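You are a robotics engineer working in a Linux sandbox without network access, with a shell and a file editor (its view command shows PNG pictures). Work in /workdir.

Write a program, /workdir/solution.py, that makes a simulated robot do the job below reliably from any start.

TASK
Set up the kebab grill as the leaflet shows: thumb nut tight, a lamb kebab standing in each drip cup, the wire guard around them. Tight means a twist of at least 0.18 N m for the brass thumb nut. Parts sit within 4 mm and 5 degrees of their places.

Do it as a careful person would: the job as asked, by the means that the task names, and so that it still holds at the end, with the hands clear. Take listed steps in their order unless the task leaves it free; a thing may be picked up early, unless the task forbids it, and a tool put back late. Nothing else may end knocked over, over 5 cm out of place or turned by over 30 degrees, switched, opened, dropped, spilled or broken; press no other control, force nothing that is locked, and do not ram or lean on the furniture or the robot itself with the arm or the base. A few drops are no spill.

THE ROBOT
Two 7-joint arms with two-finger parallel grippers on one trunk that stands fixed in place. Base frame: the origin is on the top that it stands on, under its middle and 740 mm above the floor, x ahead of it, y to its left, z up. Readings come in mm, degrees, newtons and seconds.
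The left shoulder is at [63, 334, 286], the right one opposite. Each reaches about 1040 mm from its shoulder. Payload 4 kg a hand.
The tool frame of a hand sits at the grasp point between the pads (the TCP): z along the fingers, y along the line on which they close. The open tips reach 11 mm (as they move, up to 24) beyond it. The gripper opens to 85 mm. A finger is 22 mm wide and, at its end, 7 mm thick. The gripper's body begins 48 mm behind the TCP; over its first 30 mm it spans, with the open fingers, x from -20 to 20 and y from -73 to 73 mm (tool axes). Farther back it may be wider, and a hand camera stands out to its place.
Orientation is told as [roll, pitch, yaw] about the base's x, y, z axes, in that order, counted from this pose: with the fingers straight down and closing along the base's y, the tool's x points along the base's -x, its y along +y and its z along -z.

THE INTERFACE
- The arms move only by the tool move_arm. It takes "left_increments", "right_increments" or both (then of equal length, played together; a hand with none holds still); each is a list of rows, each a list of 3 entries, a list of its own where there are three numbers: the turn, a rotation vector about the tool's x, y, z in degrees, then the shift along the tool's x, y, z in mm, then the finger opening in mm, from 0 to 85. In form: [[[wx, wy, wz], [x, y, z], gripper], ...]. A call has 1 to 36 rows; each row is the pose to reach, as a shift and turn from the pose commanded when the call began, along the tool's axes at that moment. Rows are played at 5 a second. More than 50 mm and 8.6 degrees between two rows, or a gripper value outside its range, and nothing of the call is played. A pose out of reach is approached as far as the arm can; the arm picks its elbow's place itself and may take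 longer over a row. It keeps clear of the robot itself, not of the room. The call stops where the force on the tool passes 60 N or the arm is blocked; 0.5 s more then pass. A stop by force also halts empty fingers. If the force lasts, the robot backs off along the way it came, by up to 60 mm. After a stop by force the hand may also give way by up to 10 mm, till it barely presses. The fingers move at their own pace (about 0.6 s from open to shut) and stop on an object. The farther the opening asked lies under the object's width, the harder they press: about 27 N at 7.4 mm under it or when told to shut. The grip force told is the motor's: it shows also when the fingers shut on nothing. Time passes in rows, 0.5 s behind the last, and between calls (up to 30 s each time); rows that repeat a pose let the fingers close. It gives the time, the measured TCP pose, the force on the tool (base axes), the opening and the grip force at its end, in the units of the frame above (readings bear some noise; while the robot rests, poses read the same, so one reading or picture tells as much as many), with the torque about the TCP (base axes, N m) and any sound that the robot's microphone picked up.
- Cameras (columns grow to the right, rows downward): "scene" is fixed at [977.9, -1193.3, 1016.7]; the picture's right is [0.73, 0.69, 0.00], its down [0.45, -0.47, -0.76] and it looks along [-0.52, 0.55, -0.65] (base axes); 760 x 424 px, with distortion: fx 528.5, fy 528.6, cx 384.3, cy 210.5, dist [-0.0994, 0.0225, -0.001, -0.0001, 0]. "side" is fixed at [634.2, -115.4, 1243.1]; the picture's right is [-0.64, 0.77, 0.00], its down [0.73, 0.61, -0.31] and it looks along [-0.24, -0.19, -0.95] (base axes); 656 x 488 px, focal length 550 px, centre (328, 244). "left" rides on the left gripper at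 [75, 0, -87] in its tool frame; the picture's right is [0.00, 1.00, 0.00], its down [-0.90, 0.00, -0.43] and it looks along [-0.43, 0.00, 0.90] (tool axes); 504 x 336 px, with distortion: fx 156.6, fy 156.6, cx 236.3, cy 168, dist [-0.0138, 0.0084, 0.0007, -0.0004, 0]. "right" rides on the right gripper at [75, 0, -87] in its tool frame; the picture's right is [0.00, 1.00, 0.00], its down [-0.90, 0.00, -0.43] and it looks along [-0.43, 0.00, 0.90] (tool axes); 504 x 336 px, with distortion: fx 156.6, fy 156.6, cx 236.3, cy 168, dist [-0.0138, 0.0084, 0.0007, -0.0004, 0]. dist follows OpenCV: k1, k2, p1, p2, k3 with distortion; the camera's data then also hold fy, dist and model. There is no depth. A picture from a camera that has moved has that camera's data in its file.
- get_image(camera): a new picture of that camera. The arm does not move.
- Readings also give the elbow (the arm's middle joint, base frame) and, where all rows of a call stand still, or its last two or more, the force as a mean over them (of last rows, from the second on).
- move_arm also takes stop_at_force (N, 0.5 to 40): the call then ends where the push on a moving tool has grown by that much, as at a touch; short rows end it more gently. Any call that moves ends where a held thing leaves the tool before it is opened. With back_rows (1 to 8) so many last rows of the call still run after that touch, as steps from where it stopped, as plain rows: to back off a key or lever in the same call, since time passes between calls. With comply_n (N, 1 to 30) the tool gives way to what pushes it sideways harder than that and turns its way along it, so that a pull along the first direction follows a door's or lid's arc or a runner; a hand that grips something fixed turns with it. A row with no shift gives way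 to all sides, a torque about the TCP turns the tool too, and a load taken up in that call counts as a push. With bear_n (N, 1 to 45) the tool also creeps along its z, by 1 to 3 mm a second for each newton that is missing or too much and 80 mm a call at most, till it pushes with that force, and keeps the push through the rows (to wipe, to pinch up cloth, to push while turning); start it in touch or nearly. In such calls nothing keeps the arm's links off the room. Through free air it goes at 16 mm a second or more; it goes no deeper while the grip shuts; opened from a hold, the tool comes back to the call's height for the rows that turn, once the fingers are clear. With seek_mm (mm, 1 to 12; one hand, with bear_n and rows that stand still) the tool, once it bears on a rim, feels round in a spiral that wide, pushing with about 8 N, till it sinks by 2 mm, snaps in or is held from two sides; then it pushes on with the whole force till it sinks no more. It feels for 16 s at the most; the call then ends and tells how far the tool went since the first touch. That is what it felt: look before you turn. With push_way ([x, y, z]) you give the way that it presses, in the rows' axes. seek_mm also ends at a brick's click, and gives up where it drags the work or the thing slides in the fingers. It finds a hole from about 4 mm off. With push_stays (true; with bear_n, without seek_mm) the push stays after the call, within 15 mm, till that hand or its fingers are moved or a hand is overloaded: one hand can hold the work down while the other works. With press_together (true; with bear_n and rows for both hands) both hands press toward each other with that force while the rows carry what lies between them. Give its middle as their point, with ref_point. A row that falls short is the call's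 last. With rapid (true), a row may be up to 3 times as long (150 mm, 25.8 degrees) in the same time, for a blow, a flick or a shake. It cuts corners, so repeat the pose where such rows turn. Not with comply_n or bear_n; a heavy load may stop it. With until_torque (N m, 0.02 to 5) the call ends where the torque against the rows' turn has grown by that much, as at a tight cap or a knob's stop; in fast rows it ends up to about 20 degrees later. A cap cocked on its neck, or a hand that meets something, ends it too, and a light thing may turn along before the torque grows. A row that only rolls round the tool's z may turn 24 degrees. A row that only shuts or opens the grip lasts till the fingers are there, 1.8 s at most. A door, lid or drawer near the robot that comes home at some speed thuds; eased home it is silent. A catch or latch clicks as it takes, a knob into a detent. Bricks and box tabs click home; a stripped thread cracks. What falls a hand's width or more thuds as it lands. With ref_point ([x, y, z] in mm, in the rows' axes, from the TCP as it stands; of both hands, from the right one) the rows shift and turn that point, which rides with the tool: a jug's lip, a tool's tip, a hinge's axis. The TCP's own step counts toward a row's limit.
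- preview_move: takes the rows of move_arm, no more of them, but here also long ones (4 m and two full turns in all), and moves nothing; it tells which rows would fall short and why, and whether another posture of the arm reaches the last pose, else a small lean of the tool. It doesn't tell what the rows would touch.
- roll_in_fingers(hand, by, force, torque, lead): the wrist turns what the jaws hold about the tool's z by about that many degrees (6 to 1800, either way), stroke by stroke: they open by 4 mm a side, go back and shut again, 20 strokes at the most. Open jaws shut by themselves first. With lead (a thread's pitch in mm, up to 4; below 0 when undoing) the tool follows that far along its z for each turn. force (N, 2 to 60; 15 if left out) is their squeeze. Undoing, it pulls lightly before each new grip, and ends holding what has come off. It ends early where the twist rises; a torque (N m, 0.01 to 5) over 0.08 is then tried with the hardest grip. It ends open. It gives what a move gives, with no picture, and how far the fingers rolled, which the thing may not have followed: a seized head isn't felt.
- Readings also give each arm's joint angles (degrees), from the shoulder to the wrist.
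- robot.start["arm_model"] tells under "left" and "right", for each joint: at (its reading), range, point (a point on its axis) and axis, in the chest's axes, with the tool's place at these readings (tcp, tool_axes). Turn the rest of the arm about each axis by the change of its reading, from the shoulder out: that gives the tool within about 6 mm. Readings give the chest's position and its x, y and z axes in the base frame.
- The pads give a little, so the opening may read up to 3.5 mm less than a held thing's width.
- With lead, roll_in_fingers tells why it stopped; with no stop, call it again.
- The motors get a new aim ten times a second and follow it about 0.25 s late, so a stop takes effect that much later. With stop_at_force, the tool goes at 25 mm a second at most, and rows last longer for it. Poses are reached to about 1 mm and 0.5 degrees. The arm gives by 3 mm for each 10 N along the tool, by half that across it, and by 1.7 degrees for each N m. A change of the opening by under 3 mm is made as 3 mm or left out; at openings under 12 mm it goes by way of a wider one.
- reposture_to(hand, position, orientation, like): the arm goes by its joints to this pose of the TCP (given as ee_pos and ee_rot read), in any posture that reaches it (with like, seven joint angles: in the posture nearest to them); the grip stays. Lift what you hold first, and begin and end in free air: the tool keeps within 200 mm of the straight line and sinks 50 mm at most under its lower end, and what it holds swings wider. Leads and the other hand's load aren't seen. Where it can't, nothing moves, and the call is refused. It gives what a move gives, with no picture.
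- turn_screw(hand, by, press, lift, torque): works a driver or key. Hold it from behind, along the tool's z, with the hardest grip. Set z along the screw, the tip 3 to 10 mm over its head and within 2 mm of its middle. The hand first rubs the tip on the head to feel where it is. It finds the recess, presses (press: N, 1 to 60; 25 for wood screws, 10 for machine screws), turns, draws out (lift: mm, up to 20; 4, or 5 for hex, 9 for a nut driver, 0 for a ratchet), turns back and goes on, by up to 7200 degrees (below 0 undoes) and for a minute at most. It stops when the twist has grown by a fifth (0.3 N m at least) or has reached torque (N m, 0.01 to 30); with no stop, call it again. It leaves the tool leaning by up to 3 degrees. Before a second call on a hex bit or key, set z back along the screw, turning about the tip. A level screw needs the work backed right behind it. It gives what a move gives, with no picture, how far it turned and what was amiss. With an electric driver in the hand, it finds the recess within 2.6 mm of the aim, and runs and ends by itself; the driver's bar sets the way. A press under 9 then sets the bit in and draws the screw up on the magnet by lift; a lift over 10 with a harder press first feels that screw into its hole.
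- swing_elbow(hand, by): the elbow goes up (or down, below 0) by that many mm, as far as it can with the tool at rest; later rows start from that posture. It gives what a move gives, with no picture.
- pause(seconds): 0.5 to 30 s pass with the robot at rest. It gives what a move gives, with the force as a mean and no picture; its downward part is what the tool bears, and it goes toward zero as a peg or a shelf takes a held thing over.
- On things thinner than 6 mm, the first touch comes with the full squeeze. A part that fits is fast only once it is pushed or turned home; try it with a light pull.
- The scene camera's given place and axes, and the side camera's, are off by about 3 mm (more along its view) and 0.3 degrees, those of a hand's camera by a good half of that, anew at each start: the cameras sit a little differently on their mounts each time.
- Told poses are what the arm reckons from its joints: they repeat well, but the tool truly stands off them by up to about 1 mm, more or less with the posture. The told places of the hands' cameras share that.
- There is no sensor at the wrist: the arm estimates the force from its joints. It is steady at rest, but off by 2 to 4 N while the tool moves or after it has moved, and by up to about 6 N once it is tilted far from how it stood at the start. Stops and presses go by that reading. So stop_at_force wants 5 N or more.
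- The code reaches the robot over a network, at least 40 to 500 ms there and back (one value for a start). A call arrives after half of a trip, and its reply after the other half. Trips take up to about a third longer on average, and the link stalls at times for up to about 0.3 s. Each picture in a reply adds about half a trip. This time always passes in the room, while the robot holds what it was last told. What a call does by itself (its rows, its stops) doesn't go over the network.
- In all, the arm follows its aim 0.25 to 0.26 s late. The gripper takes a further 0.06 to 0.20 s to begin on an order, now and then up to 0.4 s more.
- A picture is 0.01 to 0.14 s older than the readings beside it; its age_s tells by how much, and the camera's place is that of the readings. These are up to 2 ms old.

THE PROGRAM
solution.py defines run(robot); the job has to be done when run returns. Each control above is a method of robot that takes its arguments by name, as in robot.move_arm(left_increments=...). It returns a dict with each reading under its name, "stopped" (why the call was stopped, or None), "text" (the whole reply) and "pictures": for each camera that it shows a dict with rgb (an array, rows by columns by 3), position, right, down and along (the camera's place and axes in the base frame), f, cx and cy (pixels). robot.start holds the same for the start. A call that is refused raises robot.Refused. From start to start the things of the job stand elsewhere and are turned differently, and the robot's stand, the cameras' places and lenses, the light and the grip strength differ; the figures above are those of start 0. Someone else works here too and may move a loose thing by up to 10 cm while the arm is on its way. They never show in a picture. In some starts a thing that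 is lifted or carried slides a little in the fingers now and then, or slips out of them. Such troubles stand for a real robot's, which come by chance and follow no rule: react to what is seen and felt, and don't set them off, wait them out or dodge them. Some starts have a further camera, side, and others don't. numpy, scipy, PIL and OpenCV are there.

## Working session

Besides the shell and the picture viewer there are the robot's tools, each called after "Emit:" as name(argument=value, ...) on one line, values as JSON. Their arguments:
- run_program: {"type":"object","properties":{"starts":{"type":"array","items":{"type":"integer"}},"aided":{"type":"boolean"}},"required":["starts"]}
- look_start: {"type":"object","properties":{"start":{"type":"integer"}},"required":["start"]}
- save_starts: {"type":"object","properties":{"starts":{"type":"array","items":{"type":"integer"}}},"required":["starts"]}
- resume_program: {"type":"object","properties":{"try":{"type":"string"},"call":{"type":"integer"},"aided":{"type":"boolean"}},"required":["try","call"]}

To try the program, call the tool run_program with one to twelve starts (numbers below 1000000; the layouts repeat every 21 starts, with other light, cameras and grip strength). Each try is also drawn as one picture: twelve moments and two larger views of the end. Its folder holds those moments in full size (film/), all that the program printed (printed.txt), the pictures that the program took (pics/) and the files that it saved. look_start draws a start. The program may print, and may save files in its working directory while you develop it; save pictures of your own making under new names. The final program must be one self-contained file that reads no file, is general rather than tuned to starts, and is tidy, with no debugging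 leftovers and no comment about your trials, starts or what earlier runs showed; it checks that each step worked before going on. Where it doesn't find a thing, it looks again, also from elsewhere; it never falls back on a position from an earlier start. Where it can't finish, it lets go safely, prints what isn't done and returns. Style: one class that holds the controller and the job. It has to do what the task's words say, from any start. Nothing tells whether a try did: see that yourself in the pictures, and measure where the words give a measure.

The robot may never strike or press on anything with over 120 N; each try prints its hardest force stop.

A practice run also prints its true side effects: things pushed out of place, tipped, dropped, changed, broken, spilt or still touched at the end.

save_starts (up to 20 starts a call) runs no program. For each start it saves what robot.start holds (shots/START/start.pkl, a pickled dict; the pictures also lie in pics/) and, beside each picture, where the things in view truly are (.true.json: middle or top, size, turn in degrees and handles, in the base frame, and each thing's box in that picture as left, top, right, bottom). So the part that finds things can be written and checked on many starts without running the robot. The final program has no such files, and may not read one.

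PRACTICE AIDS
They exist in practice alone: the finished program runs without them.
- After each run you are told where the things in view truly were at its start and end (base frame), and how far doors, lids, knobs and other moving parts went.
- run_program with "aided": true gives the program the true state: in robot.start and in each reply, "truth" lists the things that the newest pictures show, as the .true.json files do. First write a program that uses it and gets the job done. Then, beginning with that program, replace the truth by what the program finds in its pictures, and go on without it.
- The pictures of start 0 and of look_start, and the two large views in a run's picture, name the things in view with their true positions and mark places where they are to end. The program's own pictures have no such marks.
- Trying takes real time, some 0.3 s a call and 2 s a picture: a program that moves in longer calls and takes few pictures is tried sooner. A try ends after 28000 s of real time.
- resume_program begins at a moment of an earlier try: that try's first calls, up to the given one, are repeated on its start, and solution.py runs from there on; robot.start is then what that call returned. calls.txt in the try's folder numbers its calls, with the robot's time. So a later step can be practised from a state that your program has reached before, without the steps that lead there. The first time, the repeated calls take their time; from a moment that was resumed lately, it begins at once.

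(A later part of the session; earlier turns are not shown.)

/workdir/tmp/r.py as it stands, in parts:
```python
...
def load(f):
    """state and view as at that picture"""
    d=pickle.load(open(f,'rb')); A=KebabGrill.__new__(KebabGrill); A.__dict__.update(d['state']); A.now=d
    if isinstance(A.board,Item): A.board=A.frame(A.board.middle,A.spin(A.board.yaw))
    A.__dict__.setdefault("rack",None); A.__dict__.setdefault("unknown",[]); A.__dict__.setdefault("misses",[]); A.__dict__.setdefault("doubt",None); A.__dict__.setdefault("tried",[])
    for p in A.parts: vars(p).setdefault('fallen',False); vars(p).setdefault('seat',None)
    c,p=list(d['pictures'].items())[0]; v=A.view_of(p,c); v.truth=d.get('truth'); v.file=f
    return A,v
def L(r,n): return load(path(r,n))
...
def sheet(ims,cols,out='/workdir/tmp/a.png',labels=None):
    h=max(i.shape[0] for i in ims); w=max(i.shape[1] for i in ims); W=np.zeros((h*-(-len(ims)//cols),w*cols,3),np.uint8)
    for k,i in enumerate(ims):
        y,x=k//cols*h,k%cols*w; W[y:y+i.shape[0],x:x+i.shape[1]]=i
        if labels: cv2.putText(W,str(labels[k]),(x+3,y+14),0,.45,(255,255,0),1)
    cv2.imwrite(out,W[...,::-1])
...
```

```bash
cd /workdir; cat dev/src/5_zfallen.py dev/src/6_scene.py
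```

```text
    # ---------------------------------------------------------------- finding what has fallen

    def outline(self, view, kind, poses, soft=0.):
        """How well the edges and the hole of a small part show at each of the poses, whichever way up it lies."""
        local = (np.linalg.inv(view.pose) @ poses).astype(np.float32)
        eye = np.linalg.inv(local)[:, None, :3, 3]
        points, steps = [], []
        for radius, low, high in SHAPES[kind]:
            rim = radius * self.flat(np.linspace(0., 360., int(6 + .8 * radius), endpoint=False)) + 0 * eye
            graze = np.degrees(np.arccos(np.minimum(radius / np.hypot(eye[..., 0], eye[..., 1]), 1.)))
            heights = np.linspace(low, high, 5)[1:-1, None] * UP
            points += [rim + low * UP, rim + high * UP]
            points += [radius * self.flat(self.bearing(eye) + side * graze) + heights for side in (-1, 1)]
            steps += 2 * [np.cross(UP, rim) * 2 * np.pi / rim.shape[1]] + 2 * [0 * (eye + heights) + (high - low) / 3 * UP]
        points, steps = (np.concatenate(rows, axis=1).astype(np.float32) for rows in (points, steps))
        rays, shown = eye - points, True
        nearest = -np.sum((points * rays)[..., :2], -1) / (np.sum(rays[..., :2] ** 2, -1) + 1e-6)
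        for radius, low, high in SHAPES[kind]:
            enter, leave = np.sort([(z - points[..., 2]) / (rays[..., 2] + 1e-9) for z in (low + .3, high - .3)], axis=0)
            passing = points + np.clip(nearest, np.maximum(enter, 0), leave)[..., None] * rays
            shown &= (leave <= 0) | (np.hypot(passing[..., 0], passing[..., 1]) > radius - .3)
        pixels = self.lens(view, self.apply(local, points))
        tangents = self.lens(view, self.apply(local, points + steps / 10)) - pixels
        weights = shown * np.linalg.norm(tangents, axis=-1)
        edges = (weights * self.along(view, pixels, tangents, soft)).sum(axis=1) / (weights.sum(axis=1) + 1e-6)
        height, inner, outer, _ = MARKS[kind].hole
        face = (eye[..., 2:] > height / 2) * height * UP
        hole, wall = (self.sample(self.hue(view, 'light'), self.lens(view, self.apply(local, radius * self.flat(np.arange(0., 360., 45.)) + face)))
                      for radius in (inner, outer))
        square = (eye[:, 0, 2] - height / 2) / np.linalg.norm(eye[:, 0], axis=1)
        share = .2 * np.clip(2 * (square if kind == 'cup' else abs(square)) - .4, 0, 1)
        sunk = self.sunk(poses, self.part_points(kind), -3.)
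        return ((edges + share * np.tanh((wall - hole) / .3).mean(axis=1)) / (1 + .8 * share)
                - .04 * np.clip(sunk - .7, 0, 10) - .01 * np.clip(-sunk - 2, 0, 10))

    def stripes(self, view, kind, poses, soft=0.):
        """How well a kebab shows from the side at each of the poses: its meat, slices, handle and steel tip."""
        foot, axis = poses[:, None, :3, 3], poses[:, None, :3, 2]
        across = np.cross(axis, view.pose[:3, 3] - foot)
        across /= np.linalg.norm(across, axis=-1, keepdims=True)

        def seen(stuff, heights, sides, bulge=0.):
            height, side = (grid.reshape(-1, 1) for grid in np.meshgrid(heights, sides))
            points = foot + height * axis + side * across + bulge * np.cross(across, axis)
            return self.sample(self.hue(view, stuff), self.project(view, points))

        tip = np.linspace(3., 27., 5)
        meat = seen('meat', np.r_[CUBES - 4, CUBES + 4], [-7., 0., 7.], 9.).mean(axis=1) - seen('meat', CUBES, [-17., 17.]).mean(axis=1) / 2
        slices = (seen('green', [59., 62.], [-6., 0., 6.], 12.) + np.clip(2 * seen('brass', [117., 120.], [-6., 0., 6.], 12.) - .4, 0, 1)).mean(axis=1) / 2
        handle = seen('black', np.linspace(152., 176., 5), [-3., 3.]).mean(axis=1)
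        steel = np.tanh((seen('steel', tip, [0., 0.]) - seen('steel', tip, [-5., 5.])) / .3).mean(axis=1)
        return (.35 * meat + .2 * slices + .1 * handle + .15 * steel + .3 * self.match(view, kind, poses, soft) * np.clip(3 * meat, 0, 1)
                - .015 * np.clip(self.sunk(poses, self.part_points(kind), -np.inf) - .7, 0, 6))

    def lying(self, kind, middles, axes):
        """Poses of a part with its middle and its axis as given."""
        return self.frame(middles - SHAPES[kind][-1][2] / 2 * axes, self.turn(self.swing(UP, axes)))

    def fit_anyhow(self, views, kind, point, keep):
        """The best pose of a part about a point, whichever way it lies, and how well it shows."""
        measure, chance = self.stripes if kind == 'kebab' else self.outline, np.random.default_rng(0)
        count = 150 if kind == 'kebab' else 40
        rises = np.linspace(1., -1., count)[:, None] * (.7 if kind == 'kebab' else 1.) + .2 * (kind == 'kebab')
        axes = (self.flat(137.5 * np.arange(count)) * np.sqrt(1 - rises ** 2) + rises * UP)[:, None]
        offsets = chance.normal(0., 4., (count, 30, 3)) + (kind == 'kebab') * chance.uniform(-45., 45., (count, 30, 1)) * axes
        poses = self.lying(kind, point + offsets, axes + 0 * offsets)
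        scores = sum(measure(view, kind, poses.reshape(-1, 4, 4), 1.5) for view in views).reshape(count, -1)
        guesses = [poses[index, scores[index].argmax()] for index in np.argsort(-scores.max(axis=1))[:keep]]
        fits = [self.refit(views, kind, guess, *((5., 7.) if kind == 'kebab' else (3., 14.)), measure) for guess in guesses]
        pose, score = max(fits, key=lambda fit: fit[1])
        flipped = self.lying(kind, pose[:3, 3] + SHAPES[kind][-1][2] / 2 * pose[:3, 2], -pose[:3, 2])
        fits = sorted([(pose, score), self.refit(views, kind, flipped, 3., 6., measure)], key=lambda fit: fit[0][2, 2])
        pose, score = max(fits, key=lambda fit: fit[1])
        if kind == 'nut' and abs(pose[2, 2]) > .85:
            pose = fits[not self.collared(views, fits[0][0])][0]
        if kind == 'kebab':
            return pose, score
        brass = self.brassy(views, kind, pose)
        return pose, score - (max(.7 - brass, 0.) / 2 if kind == 'nut' else 1.5 * max(brass - .08, 0.))

    def collared(self, views, pose):
        """Whether the faint rim of the nut's collar shows, as it does when the nut lies upside down."""
        rim = self.apply(pose, SHAPES['nut'][0][0] * self.flat(np.arange(0., 360., 12.)))
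        rims = [(view, self.project(view, rim)) for view in views]
        return np.mean([self.along(view, rim, np.roll(rim, 1, axis=0) - np.roll(rim, -1, axis=0), 0.) for view, rim in rims]) > .07

    def brassy(self, views, kind, pose):
        """The share of brass inside the outline of a supposed part; an empty seat looks much like a cup or the nut."""
        radius, low, high = max(SHAPES[kind])
        rings = np.multiply.outer([.55, .7, .85], radius * self.flat(np.arange(0., 360., 20.))).reshape(-1, 3)
        points = self.apply(pose, rings + (low + high) / 2 * UP)
        return np.mean([self.sample(self.hue(view, 'brass'), self.project(view, points)) > np.median(self.hue(view, 'brass')) + .15
                        for view in views])

    def unhidden(self, view):
        """The picture without the pixels that standing kebabs cover."""
        view = Item(**vars(view))
        view.sight = self.in_sight(view).copy()
        for part in self.parts:
            if part.kind == 'kebab' and self.stands('kebab', part.pose):
                pixels = self.project(view, self.apply(part.pose, self.box_points([(-17, 17), (-17, 17), (30, 150)], 200.)))
                if pixels.min() > -99:
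                    cv2.fillConvexPoly(view.sight, cv2.convexHull(pixels.round().astype(np.int32)), 0.)
        return view

    def suspects(self, kind, views, grid):
        """Spots where something like a missing part lies, the likeliest first."""
        views = [self.unhidden(view) for view in views]
        if kind == 'kebab':
            heights = np.array([20., 45., 70., 100.])
            scores = [self.blur(self.mosaic(views, grid + height * UP, 'meat') ** 2, 3.) for height in heights]
            return self.peaks(np.max(scores, axis=0), grid + heights[np.argmax(scores, axis=0), None] * UP, .03, 4)
        points = grid + (self.floor(grid) + (12. if kind == 'nut' else 17.))[..., None] * UP
        radius, stuff, sign = (14.5, 'brass', 1.) if kind == 'nut' else (23.5, 'warmth', -1.)
        scores = self.disc_map(views, points, radius, stuff, sign)
        for stuff, sign in ((stuff, sign), ('steel', 2.5 * (kind != 'nut'))):
            image = sign * self.mosaic(views, points, stuff)
            blobs = cv2.morphologyEx(self.blur(image, radius / 12), cv2.MORPH_TOPHAT, np.ones((int(radius * .7) | 1,) * 2))
            scores += .3 * np.tanh(blobs / (.15 if sign < 2 else 2.))
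        for part in self.parts:
            scores[np.linalg.norm((grid - self.middle(part))[..., :2], axis=-1) < 22] = 0.
        return self.peaks(scores, points, .3, 6)

    # ---------------------------------------------------------------- knowing the scene

    def find_grill(self, views):
        """Spot the base from afar, then find its seats from above."""
        for _ in range(3):
            self.grill = self.spot_grill(views)[0]
            self.area = self.area or (self.grill[0] - 150, self.grill[1] - 560, self.grill[1] + 560)
            above = self.look(self.grill + PLATE_Z * UP, 340., heading=0.)
            if above:
                self.grill, self.front, shows = self.fit_seats(above, [15., 15., 15.], self.spot_grill(above, self.grill, 160.)[0])
                if shows > 1.4:
                    return
            for hand in HANDS:
                self.rest(hand)
            views = [self.snap(camera) for camera in self.robot.start['pictures']]
            self.area = None
        raise RuntimeError('the base of the grill was not found')

    def check_camera(self, hand):
        """Calibrate a hand's camera over the seats; once more if the base is moved meanwhile."""
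        for _ in range(3):
            offset, views = (self.grill - self.shoulder[hand]) * [1, 1, 0], []
            radius, azimuth = np.linalg.norm(offset), self.bearing(offset)
            spot = self.shoulder[hand] * [1, 1, 0] + np.clip(radius, 270, 580) * self.flat(azimuth) + 255 * UP
            for spin in (-120, -40, 40, 120) if radius < 760 else ():
                if self.travel(hand, self.frame(spot, self.facing(azimuth + spin))):
                    views.append(self.snap(hand))
                    if self.track(views[-1:]) > 12:
                        break
            else:
                return self.calibrate(hand, views) if len(views) > 2 else None

    def survey(self):
        """Look over the top on both sides of the grill and note all loose parts."""
        views = []
        for index, y in enumerate((-490., -330., -170., 170., 330., 490.)[::1 if self.busy == 'right' else -1]):
            for x in (-70., 110.)[::(-1) ** index]:
                views += self.look(self.grill + [x, y, 0.], 350., heading=0.)
        grid = self.grid(self.grill + [-260, -660, 0], self.grill + [270, 660, 0])
        self.board = self.find_board(views, grid)
        tall = self.view_rack(self.find_kebabs(views, grid)) + self.find_guard(views, grid)
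        self.note(tall + self.find_small(views, grid, [part.pose[:3, 3] for part in tall]) + self.find_tube(views, grid))
        self.track(self.look(self.grill + PLATE_Z * UP, 340., heading=0.))
        self.unknown = []
        self.hunt(views, grid)

    def look_round(self, point):
        """Pictures from four spots round a point, for tall things hide each other."""
        spots = point * [1, 1, 0] + np.array([[-45, -75, 0], [45, -75, 0], [45, 75, 0], [-45, 75, 0]])
        return [view for spot in spots for view in self.look(spot, 350., heading=0.)]

    def view_rack(self, kebabs):
        """All the kebabs that stand in the rack with the given ones."""
        if not kebabs:
            return []
        feet = np.array([part.pose[:3, 3] for part in sorted(kebabs, key=lambda part: -part.score)])
        feet = feet[np.linalg.norm(feet - feet[0], axis=1) < 200]
        middle = (feet.min(axis=0) + feet.max(axis=0)) / 2
        views = self.look_round(middle)
        return self.in_rack(self.find_kebabs(views, self.grid(middle - 170, middle + 170)) if views else kebabs)

    def in_rack(self, kebabs):
        """Those of the kebabs that stand in a hole. If many of them don't, it is the rack that is elsewhere."""
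        def holes(part):
            return np.linalg.norm(self.apply(self.rack, HOLES) - part.pose[:3, 3] * [1, 1, 0], axis=1).min() < 18

        if len(kebabs) > 1 and (self.rack is None or sum(not holes(part) for part in kebabs) > 1):
            self.rack = self.fit_rack(kebabs)
        return [part for part in kebabs if self.rack is None or holes(part)]

    def note(self, found):
        """Add parts to the scene, the clearest first, unless enough of their kind or another one is there."""
        for part in sorted(found, key=lambda part: -part.score):
            if self.missing(part.kind) and self.apart(part, self.parts):
                self.parts.append(part)
                x, y, _ = self.middle(part)
                self.area = (min(self.area[0], x), min(self.area[1], y), max(self.area[2], y))

    def search(self, point):
        """Look round a point: follow the base, strike out what is gone and hunt for what is missing."""
        views, grid = self.look_round(point), self.grid(point - 280, point + 280)
        self.track(views)
        for part in sorted(self.parts, key=lambda part: part.kind != 'kebab'):
            seen = [view for view in self.witnesses(views, self.middle(part)) if self.sights(view, self.middle(part)) > .3]
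            if len(seen) > 1 and not self.still_there(part, seen):
                self.forget(part)
        if self.missing('kebab') and views:
            self.note(self.in_rack(self.find_kebabs(views, grid)))
        for kind, find in (('tube', self.find_tube), ('guard', self.find_guard)):
            self.note(find(views, grid) if self.missing(kind) else [])
        self.hunt(views, grid)

    def still_there(self, part, views):
        """Whether pictures from afar show a part where it is taken to be; if not, a close one decides."""
        kind = part.kind
        covered = kind == 'cup' and any(other.kind == 'kebab' and other.placed and other.seat == part.seat for other in self.parts)
        if part.placed and (covered or kind not in ('cup', 'kebab')) or self.appears(part, views):
            return True
        if part.placed:
            return self.seated(part)
        close = self.look(self.top(part), 260., slant=20. * (kind == 'kebab'))
        return not close or self.appears(part, close)

    def appears(self, part, views):
        if part.kind == 'kebab' and self.stands('kebab', part.pose):
            return self.fit_handle(views, self.shifted(self.frame(part.pose[:3, 3]), 180 * (part.pose[:3, 2] - UP)))[1] > .5
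        pose = self.fit(views, part.kind, part.pose, 2 * np.eye(6)[:2], .7, 6, 48)[0]
        return max(self.shows([view], part.kind, pose) for view in views) > (.5 if part.placed else .33)

    def hunt(self, views, grid):
        """Find the small parts and the kebabs that are missing, whichever way they lie."""
        for kinds in (('kebab',), ('cup', 'cap', 'ring'), ('nut',)):
            spots = self.suspects(kinds[0], views, grid) if views and any(map(self.missing, kinds)) else []
            guesses = [self.guess(kinds, self.witnesses(views, spot, 3), spot, 2) for spot in spots
                       if self.witnesses(views, spot) and abs(spot[0] - self.grill[0]) < 320
                       and self.distance(spot[None, None], self.fixed_posts()) > -10]
            guesses = [part for part in guesses if part.score > .2 and self.apart(part, self.parts)]
            found, centre = [], grid.mean(axis=(0, 1))
            for rough in sorted(guesses, key=lambda part: np.linalg.norm(self.middle(part) - centre) / 1500 - part.score)[:4]:
                if any(map(self.missing, kinds)) and self.apart(rough, found):
                    found.append(self.inspect(kinds, rough))
                    self.note([part for part in found[-1:] if part.score > .5])
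            self.note([part for part in found if part.score > .33])

    def guess(self, kinds, views, point, keep):
        fits = [self.part(kind, *self.fit_anyhow(views, kind, point, keep)) for kind in kinds if self.missing(kind)]
        return max(fits, key=lambda part: part.score)

    def inspect(self, kinds, rough):
        """A roughly known part as it shows from three sides."""
        point = self.middle(rough)
        self.parts.append(rough)
        try:
            views = [view for side in (0., 120., 240.)
                     for view in self.look(point, 260. if kinds[0] == 'kebab' else 190., slant=25., side=side)]
        finally:
            self.forget(rough)
        part = self.guess(kinds, views, point, 5) if len(views) > 1 else rough
        part.fallen = True
        return part

    def apart(self, part, others):
        return all(np.linalg.norm(self.middle(part) - self.middle(other)) > 22 for other in others)

    @staticmethod
    def middle(part):
        return part.pose[:3, 3] + SHAPES[part.kind][-1][2] / 2 * part.pose[:3, 2]

    def top(self, part):
        return self.middle(part) + max(part.pose[2, 2] * SHAPES[part.kind][-1][2] / 2, 10.) * UP

    def wanted(self, kind):
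        """How many parts of a kind are still to be placed."""
        return (SEATS if kind in ('cup', 'kebab') else 1) - sum(part.placed and part.kind == kind for part in self.parts)

    def loose(self, kind):
        return sorted((part for part in self.parts if part.kind == kind and not part.placed), key=lambda part: -part.score)

    def beside(self, point):
        """The loose parts close to a point, the nearest first."""
        parts = sorted((part for part in self.parts if not part.placed), key=lambda part: np.linalg.norm(self.middle(part) - point))
        return [part for part in parts if np.linalg.norm(self.middle(part) - point) < 70]

    def missing(self, kind):
        return self.wanted(kind) > len(self.loose(kind))

    def forget(self, part):
        self.parts = [other for other in self.parts if other is not part]
        self.cups = {seat: cup for seat, cup in self.cups.items() if cup is not part}

    def examine(self, part, views):
        """Fit a part anew in close pictures; they have to show it."""
        kind = part.kind
        if kind != 'tube' and not self.stands(kind, part.pose):
            part.pose = self.fit(views, kind, part.pose, np.diag([1.5, 1.5, 0., 0., 0., 1.5])[[0, 1, 5]], .5)[0]
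            shows = self.shows(views, kind, part.pose) > .22
        elif kind == 'kebab':
            part.pose, score = self.fit_handle(views, part.pose)
            shows = score > .45
        else:
            if kind == 'guard':
                part.pose = self.fit_guard(views, part.pose, 3.)[0]
            else:
                part.pose = self.refit(views, kind, part.pose, 3., 2. if kind == 'tube' else 12.)[0]
            if part.pose[2, 2] > .9:
                self.level(part, views)
            shows = min(self.shows([view], kind, part.pose) for view in views) > .3
        if not shows:
            raise RuntimeError(f'the {kind} is not where it was seen')

    def shows(self, views, kind, pose):
        return sum(self.measure(kind, pose)(view, kind, pose[None], .7)[0] for view in views) / len(views)

    def level(self, part, views):
        """Take a part to stand flat, unless the pictures clearly have it leaning on something."""
        pose = self.nudged(part.pose, MARKS[part.kind].rims[0][1], np.r_[0., 0., 0., self.swing(part.pose[:3, 2], UP)])
        radius = SHAPES[part.kind][0][0]
        floors = {float(self.floor(pose[:3, 3], grow)) for grow in (-radius - 2, radius + 8 * (part.kind == 'cap') + 2)}
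        flats = [self.fit(views, part.kind, self.shifted(pose, (floor - pose[2, 3]) * UP), np.eye(6)[:2] * 2, 0., 8, 48)[0]
                 for floor in floors]
        flat = max(flats, key=lambda flat: self.shows(views, part.kind, flat))
        doubt = .3 if part.kind in ('tube', 'guard') else .12 if len(floors) == 1 and not part.fallen else .06
        if self.shows(views, part.kind, flat) > self.shows(views, part.kind, part.pose) - doubt:
            part.pose = flat
```

```bash
cd /workdir; cat dev/src/4_find.py dev/trace.py dev/build.py; cat tmp/r.py tmp/k6.py tmp/ed.py; ls runs | tail -15
```

```text
    # ---------------------------------------------------------------- finding the grill

    @classmethod
    def hue(cls, view, name):
        """How much each pixel looks like the named stuff."""
        if not hasattr(view, name):
            red, green, blue = np.moveaxis(cls.blur(view.rgb, .6), -1, 0)
            if name == 'orange':
                value = np.clip((red - blue) / (red + 12) - .45, 0, .3) / .3 * (green > .25 * red) * (green < .68 * red)
            elif name == 'brass':
                value = np.minimum((red + green) / 2 - blue, 2 * (green - blue)) / (green + 40)
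            elif name == 'seat':
                shine = green - .3 * red - .4 * blue
                value = np.tanh((shine - cls.blur(shine, 2.5)) / (.3 * cls.blur(green, 4.) + 5))
            elif name == 'meat':
                value = np.clip((red - green) / (red + 12) - .35, 0, .2) / .2 * (green < 1.15 * blue + 4)
            elif name == 'pale':
                value = np.tanh(2 * np.log((red + green + 20) / (np.median(red + green) + 20)) - 8 * np.maximum(blue / (red + 5) - .85, 0))
            elif name == 'black':
                value = np.clip((1.15 * np.median(red) - red) / (.5 * np.median(red)), 0, 1)
            elif name == 'green':
                value = np.clip((green - red) / (green + 12) * 4 + .3, 0, 1) * (green > blue)
            elif name == 'steel':
                value = np.log(blue + 12)
            elif name == 'warmth':
                value = (red - blue) / (red + blue + 20)
            else:
                value = np.log(red + green + blue + 30)
            setattr(view, name, value.astype(np.float32))
        return getattr(view, name)

    def spot_grill(self, views, middle=(450., 0.), reach=(450., 1100.)):
        """The likeliest place of the base, an orange rim round a dark plate, and how well it shows."""
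        grid = self.grid(np.subtract(middle[:2], reach), np.add(middle[:2], reach), 10.).reshape(-1, 1, 3)
        around = self.flat(np.arange(0., 360., 15.))
        total = np.zeros(len(grid))
        for view in views:
            orange = self.blur(self.hue(view, 'orange'), 1.)
            rim, plate, outside = (self.sample(orange, self.project(view, grid + radius * around + z * UP)).mean(axis=1)
                                   for radius, z in ((102., 36.), (42., PLATE_Z), (150., 20.)))
            total += np.maximum(rim - plate - outside, 0)
        return grid[total.argmax(), 0], total.max()

    def seat_score(self, view, seats):
        """How well a brass ring shows at each of the given seats."""
        rings = seats[..., None, :] + SEAT_RADIUS * self.flat(np.arange(0., 360., 12.)) + SEAT_Z * UP
        return self.sample(self.hue(view, 'seat') * self.in_sight(view), self.project(view, rings)).mean(axis=-1)

    def fit_seats(self, views, spread, start=None):
        """The middle of the ring of seats, the bearing of one of them and how well they show."""
        free, start = [seat for seat in range(SEATS) if seat not in self.cups], self.grill if start is None else start
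        base = np.linalg.inv(self.frame(self.grill, self.spin(self.front)))

        def score(trials):
            grills, fronts = start + trials * [1, 1, 0], self.front + trials[:, 2]
            total = -.01 * ((trials / spread) ** 2).sum(axis=1)
            for view in views:
                if free:
                    total += self.seat_score(view, self.seats(grills, fronts)[:, free]).sum(axis=1) / len(views)
                for cup in self.cups.values():
                    total += self.match(view, 'cup', self.frame(grills, self.spin(fronts)) @ base @ cup.pose, .7) / len(views)
            return total

        best, top = self.climb(score, np.zeros(3), spread, 12, 80 if spread[0] < 5 else 400)
        return start + best * [1, 1, 0], self.front + self.wrap(best[2], 360 / SEATS), top

    def track(self, views):
        """Follow the base and what is on it, for it is light and easily moved. Returns how far it went."""
        views = [view for view in self.witnesses(views, self.grill + PLATE_Z * UP, 3) if self.sights(view, self.grill) > .2] or views[:1]
        grill, front, shows = self.fit_seats(views, [2., 2., 1.])
        if shows < 1.8:
            near = self.fit_seats(views, [12., 12., 8.])
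            far = self.fit_seats(views, [12., 12., 15.], self.spot_grill(views, self.grill, 140.)[0])
            wide = far if far[2] > max(near[2] + .5, shows + .8, 1.6) else near
            caps = [part.pose for part in self.parts if part.kind == 'cap' and part.placed]
            if wide[2] > shows + .3 and all(self.shows(views, 'cap', self.shifted(cap, wide[0] - self.grill))
                                            > self.shows(views, 'cap', cap) + .15 for cap in caps):
                grill, front, shows = wide
        if shows < 1.:
            return 0.
        change = self.frame(grill, self.spin(front)) @ np.linalg.inv(self.frame(self.grill, self.spin(self.front)))
        for part in self.parts:
            part.pose = change @ part.pose if part.placed else part.pose
        went = np.linalg.norm(grill - self.grill) + abs(front - self.front)
        self.grill, self.front = grill, front
        return went

    def seen_seats(self, view, seats):
        """Each seat where the picture has it, and how well it shows."""
        fits = [self.climb(lambda trials: self.seat_score(view, np.c_[trials, 0 * trials[:, 0]]), seat[:2], [1., 1.], 7, 48)
                for seat in seats]
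        return np.array([[*best, 0.] for best, _ in fits]), np.array([top for _, top in fits])

    def calibrate(self, hand, views):
        """Find how the hand's camera sits on its mount from pictures of the seats, the wrist turned between them."""
        marks = []
        for view in views:
            seats, shows = self.seen_seats(view, self.seats(*self.fit_seats([view], [2., 2., 1.5])[:2]))
            good = shows > .7 * np.median(shows)
            marks.append((view, good, self.project(view, seats[good] + SEAT_Z * UP)))

        def misfit(guess):
            mount = self.frame(guess[:3], self.turn(guess[3:6]))
            seats = self.seats(self.grill + [*guess[6:8], 0.], self.front + guess[8]) + SEAT_Z * UP
            errors = [self.lens(view, self.apply(np.linalg.inv(view.told @ mount), seats[good])) - pixels
                      for view, good, pixels in marks]
            return np.concatenate([np.vstack(errors).ravel() / .3, guess[:3] / 1.5, guess[3:6] / .15])

        result = optimize.least_squares(misfit, np.zeros(9), loss='soft_l1')
        best = result.x
        self.mount[hand] = self.frame(best[:3], self.turn(best[3:6]))
        self.grill, self.front = self.grill + [*best[6:8], 0.], self.front + best[8]


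# ======== development tracing ========
def _trace():
    import pickle, time, sys
    np.set_printoptions(precision=1, suppress=True, linewidth=220)
    K = KebabGrill
    count, last = [0], [None]
    LOG = open("log.txt", "w")

    def say(s, *a):
        print(file=LOG, flush=True, *[f"[{s.now['time']:.0f}|{time.process_time():.0f}]", *a])

    def pp(p):
        return f"{p.kind}{p.pose[:3, 3]}/{np.degrees(np.arccos(np.clip(p.pose[2, 2], -1, 1))):.0f}"

    def wrap(name, after):
        old = getattr(K, name)

        def new(s, *a, **k):
            pre = {id(x): (x.pose.copy(), getattr(x, 'hold', np.eye(4)).copy()) for x in a if isinstance(x, Item) and hasattr(x, 'kind')}
            try:
                r = old(s, *a, **k)
            except Exception as e:
                if not hasattr(e, 'told'):
                    say(s, '!!', name, 'raised', repr(e)[:300])
                    e.told = 1
                raise
            after(s, r, pre, *a, **k)
            return r
        setattr(K, name, new)

    def snap(s, camera):
        r = s.robot.get_image(camera=camera)
        count[0] += 1
        f, names = sys._getframe(1), []
        while f:
            if f.f_code.co_name not in ('new', '<listcomp>', 'look'):
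                names.append(f.f_code.co_name)
                kind = f.f_locals.get('kind')
                if f.f_code.co_name == 'bring':
                    names = names[:1] + [str(kind)]
                    break
            f = f.f_back
        else:
            names = names[:1]
        state = {k: v for k, v in s.__dict__.items() if k not in ('robot', 'now')}
        now = {k: v for k, v in s.now.items() if k not in ('pictures', 'arm_model')}
        pickle.dump(dict(now, pictures=r['pictures'], truth=r.get('truth'), state=state), open(f"{count[0]:03d}_{'_'.join(names)}.pkl", 'wb'))
        v = s.view_of(r['pictures'][camera], camera)
        v.n = count[0]
        last[0] = v
        return v
    K.snap = snap

    def scores(s, p, views):
        return np.array([100 * s.shows([v], p.kind, p.pose) for v in views]).round()

    def held(s, h):
        L = s.now
        return f"op {L[h + '_opening']} F {L[h + '_force']} stop {(L['stopped'] or '')[:90]}"

    def slab(f):
        return None if f is None else (f[:2, 3].round().tolist(), round(float(KebabGrill.bearing(f[:3, 0]))))

    wrap('find_grill', lambda s, r, pre, *a: say(s, 'grill', s.grill, round(s.front, 1)))
    wrap('calibrate', lambda s, r, pre, h, v: say(s, 'cal', h, len(v), s.mount[h][:3, 3], s.grill, round(s.front, 1)))
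    wrap('fit_anyhow', lambda s, r, pre, v, k, p, keep: say(s, 'anyhow', [x.n for x in v], pp(s.part(k, *r)), 'mid', s.middle(s.part(k, *r)), '%.2f' % r[1]))
    wrap('choose', lambda s, r, pre, k: say(s, '== choose', pp(r.part), f'seat {r.goal.seat}' if r.goal.final else 'RELAY ' + pp(s.part(k, r.put @ np.linalg.inv(r.grip.local), 0)), r.hand,
                                         f'score {r.score:.1f} lean {np.degrees(np.arccos(min(1, -r.pick[2, 2]))):.0f}>{np.degrees(np.arccos(min(1, -r.put[2, 2]))):.0f}', 'ODD w%.0f' % r.grip.width if r.grip.odd else ''))
    wrap('examine', lambda s, r, pre, p, v: say(s, 'examine', [x.n for x in v], pp(p), 'moved', p.pose[:3, 3] - pre[id(p)][0][:3, 3], scores(s, p, v)))
    wrap('take', lambda s, r, pre, pl: say(s, 'take', 'ok' if r else '!! REPLAN', held(s, pl.hand)))
    wrap('find_tip', lambda s, r, pre, h, p, t: say(s, 'tip', count[0], None if p.hole is None else p.hole - p.pose[:3, 3], 'foot moved', p.hold[:3, 3] - pre[id(p)][1][:3, 3]))
    wrap('refit_hold', lambda s, r, pre, p, v: say(s, 'hold', v.n, 'foot moved', p.hold[:3, 3] - pre[id(p)][1][:3, 3], 'turned', s.swing(pre[id(p)][1][:3, 2], p.hold[:3, 2]), round(100 * s.match(v, p.kind, (v.tool @ p.hold)[None], .7)[0])))
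    wrap('track', lambda s, r, pre, v: say(s, 'track', v and v[0].n, s.grill, '%.1f went %.1f' % (s.front, r), '!! MOVED' * bool(r > 5)))
    wrap('lower', lambda s, r, pre, h, g, z, st: (r or z < 0) and say(s, 'lower', 'height %.1f' % s.height(h, g), held(s, h)[:60], '' if s.height(h, g) < PLACES[s.load[h].kind].slack else '!! HIGH'))
    wrap('feel_in', lambda s, r, pre, h: say(s, 'seek', [l for l in s.now['text'].split('\n') if 'first touch' in l], held(s, h)))
    wrap('seated', lambda s, r, pre, p: say(s, 'seated', count[0], pp(p), p.pose[:3, 3] - s.goal(p.kind, p.seat).pose[:3, 3], scores(s, p, [last[0]]), '' if r else '!! NOT SEATED'))
    wrap('tighten', lambda s, r, pre, h, p: say(s, 'tight', r, s.now[h + '_ee_pos'], s.now[h + '_joint angles']))
    wrap('follow', lambda s, r, pre, h, g: r or say(s, '!! no way', h, s.aim[h][:3, 3], g[:3, 3]))
    wrap('still_there', lambda s, r, pre, p, v: r or say(s, '-- gone', pp(p), scores(s, p, v)))
    wrap('survey', lambda s, r, pre: say(s, 'parts', slab(s.board), slab(s.rack), ' '.join(f'{pp(p)}:{p.score:.2f}' for p in s.parts)))
    wrap('search', lambda s, r, pre, p: say(s, '-- search', p, count[0], 'fallen', [pp(p) for p in s.parts if p.fallen and not p.placed], 'missing', [k for k in PLACES if s.missing(k)]))
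    for name in ('unload', 'set_down'):
        wrap(name, lambda s, r, pre, *a, name=name: say(s, '--', name, count[0], s.doubt and pp(s.doubt)))
    wrap('bring', lambda *a: None)
    play0, run0 = K.play, K.run

    class Cap(BaseException):
        pass

    def play(s, *a, **k):
        if s.now['time'] > CAP:
            raise Cap()
        return play0(s, *a, **k)

    def run(s):
        try:
            run0(s)
        except Cap:
            print('TIME CAP')
    K.play, K.run = play, run
    wrap('run', lambda s, r, pre: say(s, 'END', ' '.join(f'{k}:{s.wanted(k)}' for k in PLACES)))


CAP = 2100
_trace()
import glob,sys
s=''.join(open(f).read() for f in sorted(glob.glob('/workdir/dev/src/*.py')))
open('/workdir/dev/grill.py','w').write(s)
open('/workdir/solution.py','w').write(s+('' if 'final' in sys.argv else open('/workdir/dev/trace.py').read()))
import sys,pickle,glob,json,time,copy
sys.path.insert(0,'/workdir/dev')
from grill import *
import grill
np.set_printoptions(precision=1,suppress=True,linewidth=220)
KIND={'ceramic ring':'ring','glass tube':'tube','tube cap':'cap','drip cup':'cup','lamb kebab':'kebab'}
def rundir(r): return glob.glob(f'/workdir/runs/{r}*')[0] if not r.startswith('/') else r
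def path(r,n): return glob.glob(f'{rundir(r)}/{n:03d}_*.pkl')[0]
def load(f):
    """state and view as at that picture"""
    d=pickle.load(open(f,'rb')); A=KebabGrill.__new__(KebabGrill); A.__dict__.update(d['state']); A.now=d
    if isinstance(A.board,Item): A.board=A.frame(A.board.middle,A.spin(A.board.yaw))
    A.__dict__.setdefault("rack",None); A.__dict__.setdefault("unknown",[]); A.__dict__.setdefault("misses",[]); A.__dict__.setdefault("doubt",None); A.__dict__.setdefault("tried",[])
    for p in A.parts: vars(p).setdefault('fallen',False); vars(p).setdefault('seat',None)
    c,p=list(d['pictures'].items())[0]; v=A.view_of(p,c); v.truth=d.get('truth'); v.file=f
    return A,v
def L(r,n): return load(path(r,n))
def crop(A,v,c,half=32,sc=4):
    u=A.project(v,np.array(c,float))
    im=cv2.getRectSubPix(np.ascontiguousarray(v.rgb),(2*half+1,2*half+1),tuple(map(float,u)))
    return cv2.resize(im,None,fx=sc,fy=sc,interpolation=cv2.INTER_CUBIC).clip(0,255).astype(np.uint8)
def draw(A,v,kind,pose,half=32,sc=4,marks=True):
    c=pose[:3,3]+pose[:3,2]*SHAPES[kind][-1][2]/2; im=crop(A,v,c,half,sc); u=A.project(v,c); m=MARKS[kind]
    for r,z in [(r,z) for r,z,w in m.rims]*marks:
        px=(A.project(v,A.apply(pose,r*A.flat(np.arange(0,360,20.))+z*UP))-u+half+.5)*sc-.5
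        for p in px: cv2.circle(im,tuple(np.round(p).astype(int).tolist()),1,(0,255,0),-1)
    return im
def sheet(ims,cols,out='/workdir/tmp/a.png',labels=None):
    h=max(i.shape[0] for i in ims); w=max(i.shape[1] for i in ims); W=np.zeros((h*-(-len(ims)//cols),w*cols,3),np.uint8)
    for k,i in enumerate(ims):
        y,x=k//cols*h,k%cols*w; W[y:y+i.shape[0],x:x+i.shape[1]]=i
        if labels: cv2.putText(W,str(labels[k]),(x+3,y+14),0,.45,(255,255,0),1)
    cv2.imwrite(out,W[...,::-1])
def tilt(P): return np.degrees(np.arccos(np.clip(P[2,2],-1,1)))
from r import *
import os
for s in sys.argv[1:]:
    r='036_start'+s; print('==',s); last=None
    log=open(rundir(r)+'/log.txt').read().split('\n')
    for f in sorted(glob.glob(rundir(r)+'/*_kebab.pkl')):
        if 'insert' not in f: continue
        A,v=load(f); part=A.load[v.camera]; n=int(os.path.basename(f)[:3])
        if last==n-1: last=n; continue
        last=n; out=''
        for m in (n-1,n):
            B,w=L(r,m)
            if B.load[w.camera] is None: out+=' '*30; continue
            P=w.tool@part.hold; c=P[:3,3]+90*P[:3,2]
            t=min((t for t in w.truth if t['name']=='lamb kebab'),key=lambda t:np.linalg.norm(t['centre']-c))
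            h=w.tool[:3,0]*[1,1,0]; h/=np.linalg.norm(h); e=t['centre']-c
            out+=' | fwd %5.1f side %4.1f up %4.1f'%(e@h,e@np.cross(UP,h),e[2]) if np.linalg.norm(e)<30 else ' |'+' '*28
        i=[k for k,l in enumerate(log) if f'hold {n} ' in l][0]
        res=[l.split('height')[1].split('op')[0] for l in log[i:i+4] if 'lower' in l][:1]
        print(n,'odd' if part.grip.odd else '   ','hole' if getattr(part,'hole',None) is not None else 'NONE',out,res)
def sub(f,a,b):
    f='/workdir/dev/src/'+f if '/' not in f else f
    s=open(f).read(); assert s.count(a)==1,(f,a,s.count(a)); open(f,'w').write(s.replace(a,b))
def put(f,name,text):
    """replace method `name` (with decorators) by text"""
    import re
    f='/workdir/dev/src/'+f; s=open(f).read()
    m=re.search(r'(    @\w+\n)?    def '+name+r'\(.*?(?=\n\n    (?:def |@|# -)|\n\n\ndef |\n*\Z)',s,re.S); assert m,name
    rest=s[m.end():]
    s=s[:m.start()]+text.strip('\n')+rest if text.strip() else s[:m.start()]+rest.lstrip('\n')
    open(f,'w').write(s if s.endswith('\n') else s+'\n')
035_start13
035_start19
035_start5
036_start0
036_start1
036_start12
036_start16
036_start18
036_start2
036_start3
036_start4
036_start6
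036_start7
036_start8
036_start9
```

```bash
cd /workdir/tmp; ls ../runs/036_start0 | head -20; ls ../runs/036_start0 | grep kebab | head -40; grep -n "kebab\|tip\|lower\|seek" ../runs/036_start0/log.txt | sed -n 1,70p | cut -c1-220; python - <<'E'
import json,glob
f=glob.glob('/workdir/shots/0/pics/*scene*.true.json')+glob.glob('/workdir/shots/0/*.true.json')
print(f)
d=json.load(open(f[0]))
for t in (d if isinstance(d,list) else d.get('things',d)): print(t)
E
```

```text
001_find_grill.pkl
002_check_camera.pkl
003_check_camera.pkl
004_check_camera.pkl
005_check_camera.pkl
006_check_camera.pkl
007_check_camera.pkl
008_check_camera.pkl
009_check_camera.pkl
010_survey.pkl
011_survey.pkl
012_survey.pkl
013_survey.pkl
014_survey.pkl
015_survey.pkl
016_survey.pkl
017_survey.pkl
018_survey.pkl
019_survey.pkl
020_survey.pkl
070_take_kebab.pkl
071_take_kebab.pkl
072_find_tip_kebab.pkl
073_insert_kebab.pkl
074_insert_kebab.pkl
075_insert_kebab.pkl
076_seated_kebab.pkl
077_seated_kebab.pkl
078_seated_kebab.pkl
079_seated_kebab.pkl
091_take_kebab.pkl
092_take_kebab.pkl
093_find_tip_kebab.pkl
094_insert_kebab.pkl
095_insert_kebab.pkl
096_insert_kebab.pkl
114_take_kebab.pkl
115_take_kebab.pkl
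124_take_kebab.pkl
125_take_kebab.pkl
126_insert_kebab.pkl
127_seated_kebab.pkl
128_seated_kebab.pkl
129_take_kebab.pkl
130_take_kebab.pkl
131_find_tip_kebab.pkl
141_take_kebab.pkl
142_take_kebab.pkl
154_take_kebab.pkl
155_take_kebab.pkl
156_insert_kebab.pkl
157_insert_kebab.pkl
158_seated_kebab.pkl
159_seated_kebab.pkl
160_take_kebab.pkl
161_take_kebab.pkl
162_find_tip_kebab.pkl
167_take_kebab.pkl
168_take_kebab.pkl
187_take_kebab.pkl
13:[104|24] parts ([294.0, -542.0], 0) ([295.0, -55.0], -1) kebab[208.1 -85.1  10. ]/0:1.13 kebab[236.2 -26.   10. ]/0:1.09 kebab[298.7 -26.4  10. ]/0:1.06 kebab[357.9 -34.2  10. ]/0:1.06 kebab[321.  -83.1  10. ]/0:1.03 
20:[153|25] lower height -0.2 op 50.5 F [-3.5, -1.1, 1.1] stop stopped in row 18 (right ha 
29:[191|26] lower height -0.5 op 44.7 F [-2.0, 0.0, 1.5] stop stopped in row 14 (right han 
38:[229|27] lower height -0.1 op 49.9 F [-0.2, -1.5, 2.3] stop stopped in row 4 (right han 
47:[264|28] lower height 2.4 op 29.6 F [-1.6, 0.3, 0.2] stop stopped in row 9 (right hand 
48:[268|28] lower height 0.2 op 29.3 F [-2.3, -1.5, 1.5] stop stopped in row 10 (right ha 
56:[509|31] lower height 0.7 op 13.6 F [-1.8, -0.8, 1.2] stop stopped in row 13 (right ha 
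65:[552|32] lower height 0.9 op 12.5 F [-2.2, -0.7, -0.7] stop stopped in row 13 (right h 
74:[593|34] lower height 1.1 op 11.9 F [-2.5, -0.3, 2.0] stop stopped in row 11 (right ha 
83:[626|35] lower height 0.3 op 12.5 F [-1.3, 0.2, 0.7] stop stopped in row 13 (right han 
92:[660|37] lower height -2.5 op 11.9 F [-3.6, -1.0, 2.3] stop stopped in row 14 (right ha 
101:[719|40] lower height -1.3 op 13.6 F [1.0, 1.5, 1.5] stop stopped in row 16 (left hand) 
110:[764|42] lower height 0.9 op 11.9 F [-2.0, 0.2, 0.4] stop stopped in row 12 (right han 
113:[777|42] == choose kebab[208.1 -85.1  10. ]/0 seat 4 left score 16.0 lean 15>15 
114:[782|42] examine [70] kebab[207.4 -85.4  10. ]/0 moved [-0.7 -0.3  0. ] [66.]
115:[783|42] examine [70, 71] kebab[207.5 -85.5  10. ]/0 moved [ 0.  -0.1  0. ] [66. 57.]
116:[794|42] tip 72 [-3.  4. 25.] foot moved [ 1.6  0.  -0.4]
120:[807|43] lower height 27.2 op 13.3 F [-0.5, 0.6, 0.7] stop stopped in row 7 (left hand) !! HIGH
121:[824|43] seek ['the left tool went since the first touch: [-0.8, -0.4, -1.6]'] op 13.3 F [0.1, 0.0, 6.1] stop 
122:[826|43] lower height 25.7 op 13.3 F [0.1, 0.1, 0.4] stop stopped in row 5 (left hand): !! HIGH
125:[833|44] lower height 25.7 op 13.3 F [-1.0, 0.5, -0.3] stop stopped in row 9 (left hand !! HIGH
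126:[851|44] seek ['the left tool went since the first touch: [-0.8, -1.0, -1.5]'] op 13.3 F [-0.2, 1.7, 8.3] stop 
127:[852|44] lower height 24.0 op 13.3 F [-0.6, 0.8, 2.0] stop stopped in row 6 (left hand) !! HIGH
130:[864|44] lower height 0.0 op 13.3 F [-0.3, 0.2, 0.6] stop stopped in row 7 (left hand) 
133:[880|45] seated 79 kebab[ 183.1 -280.    58. ]/0 [-0.2  0.3  0. ] [7.] !! NOT SEATED
134:[880|45] !! bring raised RuntimeError('the kebab does not sit as it should')
138:[907|48] anyhow [83, 82, 81] kebab[ 266.9 -161.   121.3]/106 mid [263.9 -74.3  97.3] 0.28
139:[907|49] anyhow [83, 82, 80] kebab[265.7 -56.   38.3]/45 mid [ 272.8 -119.2  102. ] 0.29
140:[907|49] anyhow [81] kebab[324.2 -33.2  46.4]/47 mid [323.7 -98.7 108.1] 0.55
141:[907|50] anyhow [83, 82, 80] kebab[292.6 -57.   14.9]/78 mid [243.9  16.5  32.9] 0.23
142:[920|52] anyhow [85, 86, 87] kebab[279.  -13.1 132.3]/110 mid [269.  -97.  101.4] 0.19
143:[955|54] anyhow [88, 89, 90] kebab[243.4 -97.4  46.8]/95 mid [255.2  -8.5  39.4] 0.15
144:[955|54] -- search [ 183.3 -280.5  148. ] 90 fallen [] missing ['kebab']
145:[955|54] == choose kebab[236.2 -26.   10. ]/0 seat 4 left score 15.9 lean 15>15 
146:[960|55] examine [91] kebab[236.6 -26.   10. ]/0 moved [0.4 0.  0. ] [67.]
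147:[961|55] examine [91, 92] kebab[236.5 -26.1  10. ]/0 moved [-0.1 -0.1  0. ] [66. 72.]
148:[972|55] tip 93 [-2.5 -3.5 25. ] foot moved [-0.5  0.   0.1]
152:[989|56] lower height -9.1 op 13.3 F [-0.6, -0.3, -0.6] stop  
155:[1003|56] lower height -7.2 op 13.3 F [-0.1, 0.7, 0.2] stop  
158:[1015|56] lower height -7.6 op 13.3 F [-0.9, 0.3, -1.2] stop  
159:[1016|56] !! bring raised RuntimeError('the kebab does not go into its place')
160:[1043|57] seek ['the left tool went since the first touch: [-1.9, 1.3, -1.4]'] op 13.3 F [-0.4, -1.2, 7.2] stop 
161:[1046|57] -- set_down 96 kebab[236.2 -26.5  28.2]/0
162:[1046|57] -- unload 96 kebab[236.2 -26.5  28.2]/0
166:[1062|61] anyhow [98, 97, 99] kebab[198.8 -56.4  50.6]/91 mid [288.7 -53.8  48.3] 0.40
167:[1073|63] anyhow [103, 104, 105] kebab[199.5 -56.8  48.7]/93 mid [289.4 -54.9  44.7] 0.48
168:[1073|63] -- search [235.7 -25.9 118.2] 105 fallen ['kebab[199.5 -56.8  48.7]/93'] missing ['kebab']
172:[1095|66] anyhow [108, 109, 107] kebab[351.  -46.9  49.8]/32 mid [324.2 -86.5 126. ] 0.30
173:[1095|67] anyhow [108, 109, 107] kebab[312.4 -89.8  97.8]/119 mid [361.1 -27.5  54.8] 0.24
174:[1095|67] anyhow [108] kebab[ 335.7 -151.4  134.8]/113 mid [381.9 -82.5  99.9] 0.34
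175:[1095|68] anyhow [106, 107, 109] kebab[ 131.6 -329.7   22.9]/94 mid [ 109.8 -416.7   15.9] 0.42
176:[1114|70] anyhow [111, 112, 113] kebab[ 131.  -331.3   19. ]/93 mid [ 108.9 -418.4   14.5] 0.58
177:[1114|70] -- search [ 244.  -250.4    0. ] 113 fallen ['kebab[199.5 -56.8  48.7]/93', 'kebab[ 131.  -331.3   19. ]/93'] missing []
178:[1114|81] == choose kebab[ 131.  -331.3   19. ]/93 RELAY kebab[ 340.  -620.    27.4]/90 right score 1.8 lean 18>18 ODD w12
179:[1128|81] examine [114] kebab[ 131.5 -333.8   19. ]/93 moved [ 0.4 -2.5  0. ] [57.]
180:[1130|81] examine [114, 115] kebab[ 131.3 -334.    19. ]/93 moved [-0.2 -0.2  0. ] [57. 52.]
182:[1156|82] -- set_down 115 kebab[ 340.7 -622.4   27.4]/90
186:[1171|84] anyhow [119] kebab[  72.3 -879.7   23.9]/53 mid [  99.  -812.9   78.1] 0.44
187:[1171|85] anyhow [116, 117, 119] kebab[ 338.  -622.9   22.4]/92 mid [ 338.8 -532.9   20. ] 0.60
188:[1171|85] anyhow [116, 117, 119] kebab[ 338.  -622.8   21.8]/91 mid [ 338.9 -532.9   19.6] 0.60
189:[1171|86] anyhow [116, 117, 119] kebab[ 228.2 -906.7   25.5]/45 mid [ 240.7 -844.1   89. ] 0.44
190:[1196|88] anyhow [121, 122, 123] kebab[ 338.4 -622.8   23. ]/91 mid [ 339.3 -532.8   21.7] 0.58
191:[1196|88] -- search [ 340.7 -532.4   26.6] 123 fallen ['kebab[199.5 -56.8  48.7]/93', 'kebab[ 338.4 -622.8   23. ]/91'] missing []
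192:[1196|89] == choose kebab[ 338.4 -622.8   23. ]/91 seat 3 left score 12.2 lean 46>45 ODD w12
193:[1213|89] examine [124] kebab[ 339.3 -622.4   23. ]/91 moved [0.9 0.4 0. ] [67.]
194:[1215|89] examine [124, 125] kebab[ 338.8 -622.5   23. ]/91 moved [-0.5 -0.   0. ] [67. 61.]
198:[1245|90] lower height -0.8 op 13.3 F [-0.6, -1.2, -0.5] stop stopped in row 9 (left han 
200:[1255|91] seated 128 kebab[ 182.3 -220.7   58. ]/3 [0. 0. 0.] [21.] 
201:[1255|106] == choose kebab[298.7 -26.4  10. ]/0 seat 5 left score 15.6 lean 15>15 
202:[1272|107] examine [129] kebab[301.7 -23.7  10. ]/0 moved [2.9 2.8 0. ] [52.]
['/workdir/shots/0/pics/000_scene.true.json']
{'name': 'orange grill base', 'centre': [245.0, -250.0, 102.0], 'size': [214.0, 214.0, 204.0], 'yaw': 90.0, 'tilt': 0, 'foot_top_z': [0.0, 204.0], 'box': [392, 154, 459, 234]}
{'name': 'ceramic ring', 'centre': [215.0, -429.0, 19.0], 'size': [52.0, 49.0, 17.0], 'yaw': 90.0, 'tilt': 0, 'foot_top_z': [10.0, 27.0], 'box': [363, 225, 382, 240]}
{'name': 'glass tube', 'centre': [215.0, -651.0, 75.0], 'size': [46.0, 46.0, 130.0], 'yaw': 90.0, 'tilt': 0, 'foot_top_z': [10.0, 140.0], 'box': [298, 234, 321, 284]}
{'name': 'tube cap', 'centre': [141.0, -486.0, 7.0], 'size': [50.0, 48.0, 14.0], 'yaw': -152.0, 'tilt': 0, 'foot_top_z': [0.0, 14.0], 'box': [330, 225, 341, 239]}
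{'name': 'drip cup', 'centre': [381.0, -707.0, 18.0], 'size': [47.0, 45.0, 34.0], 'yaw': 43.0, 'tilt': 6, 'foot_top_z': [-2.0, 39.0], 'box': [330, 315, 350, 334]}
{'name': 'lamb kebab', 'centre': [383.0, -79.0, 100.0], 'size': [27.0, 27.0, 180.0], 'yaw': 90.0, 'tilt': 2, 'foot_top_z': [9.0, 191.0], 'box': [491, 151, 504, 197]}
{'name': 'drip cup', 'centre': [418.0, -583.0, 27.0], 'size': [47.0, 45.0, 34.0], 'yaw': -111.0, 'tilt': 0, 'foot_top_z': [10.0, 44.0], 'box': [378, 292, 397, 309]}
{'name': 'lamb kebab', 'centre': [323.0, -82.0, 100.0], 'size': [27.0, 27.0, 180.0], 'yaw': 140.0, 'tilt': 1, 'foot_top_z': [10.0, 190.0], 'box': [474, 144, 486, 189]}
{'name': 'drip cup', 'centre': [375.0, -503.0, 27.0], 'size': [47.0, 45.0, 34.0], 'yaw': 90.0, 'tilt': 0, 'foot_top_z': [10.0, 44.0], 'box': [388, 266, 406, 282]}
{'name': 'lamb kebab', 'centre': [263.0, -79.0, 100.0], 'size': [27.0, 27.0, 180.0], 'yaw': -170.0, 'tilt': 2, 'foot_top_z': [9.0, 191.0], 'box': [459, 136, 471, 180]}
{'name': 'drip cup', 'centre': [455.0, -317.0, 17.0], 'size': [47.0, 45.0, 34.0], 'yaw': -89.0, 'tilt': 0, 'foot_top_z': [0.0, 34.0], 'box': [458, 247, 475, 262]}
{'name': 'lamb kebab', 'centre': [207.0, -83.0, 100.0], 'size': [27.0, 27.0, 180.0], 'yaw': -120.0, 'tilt': 2, 'foot_top_z': [10.0, 190.0], 'box': [444, 129, 455, 172]}
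{'name': 'drip cup', 'centre': [298.0, -682.0, 27.0], 'size': [47.0, 45.0, 34.0], 'yaw': -149.0, 'tilt': 0, 'foot_top_z': [10.0, 44.0], 'box': [315, 289, 334, 305]}
{'name': 'lamb kebab', 'centre': [357.0, -31.0, 100.0], 'size': [27.0, 27.0, 180.0], 'yaw': -70.0, 'tilt': 2, 'foot_top_z': [9.0, 191.0], 'box': [496, 142, 507, 173]}
{'name': 'drip cup', 'centre': [131.0, -666.0, 17.0], 'size': [47.0, 45.0, 34.0], 'yaw': -108.0, 'tilt': 0, 'foot_top_z': [0.0, 34.0], 'box': [277, 255, 295, 271]}
{'name': 'lamb kebab', 'centre': [297.0, -27.0, 100.0], 'size': [27.0, 27.0, 180.0], 'yaw': -20.0, 'tilt': 2, 'foot_top_z': [9.0, 191.0], 'box': [483, 133, 491, 175]}
```

```bash
cd /workdir/tmp; cat > k7.py <<'E'
from r import *
ims=[];lab=[]
for r,n in [('036_start0',71),('036_start0',72),('036_start0',73),('036_start0',94),('036_start0',126),('036_start0',156)]:
    A,v=L(r,n); ims.append(cv2.resize(v.rgb.clip(0,255).astype(np.uint8),None,fx=1.3,fy=1.3,interpolation=cv2.INTER_CUBIC)); lab.append(n)
sheet(ims,2,labels=lab)
E
python k7.py
```

```text
(no output)
```

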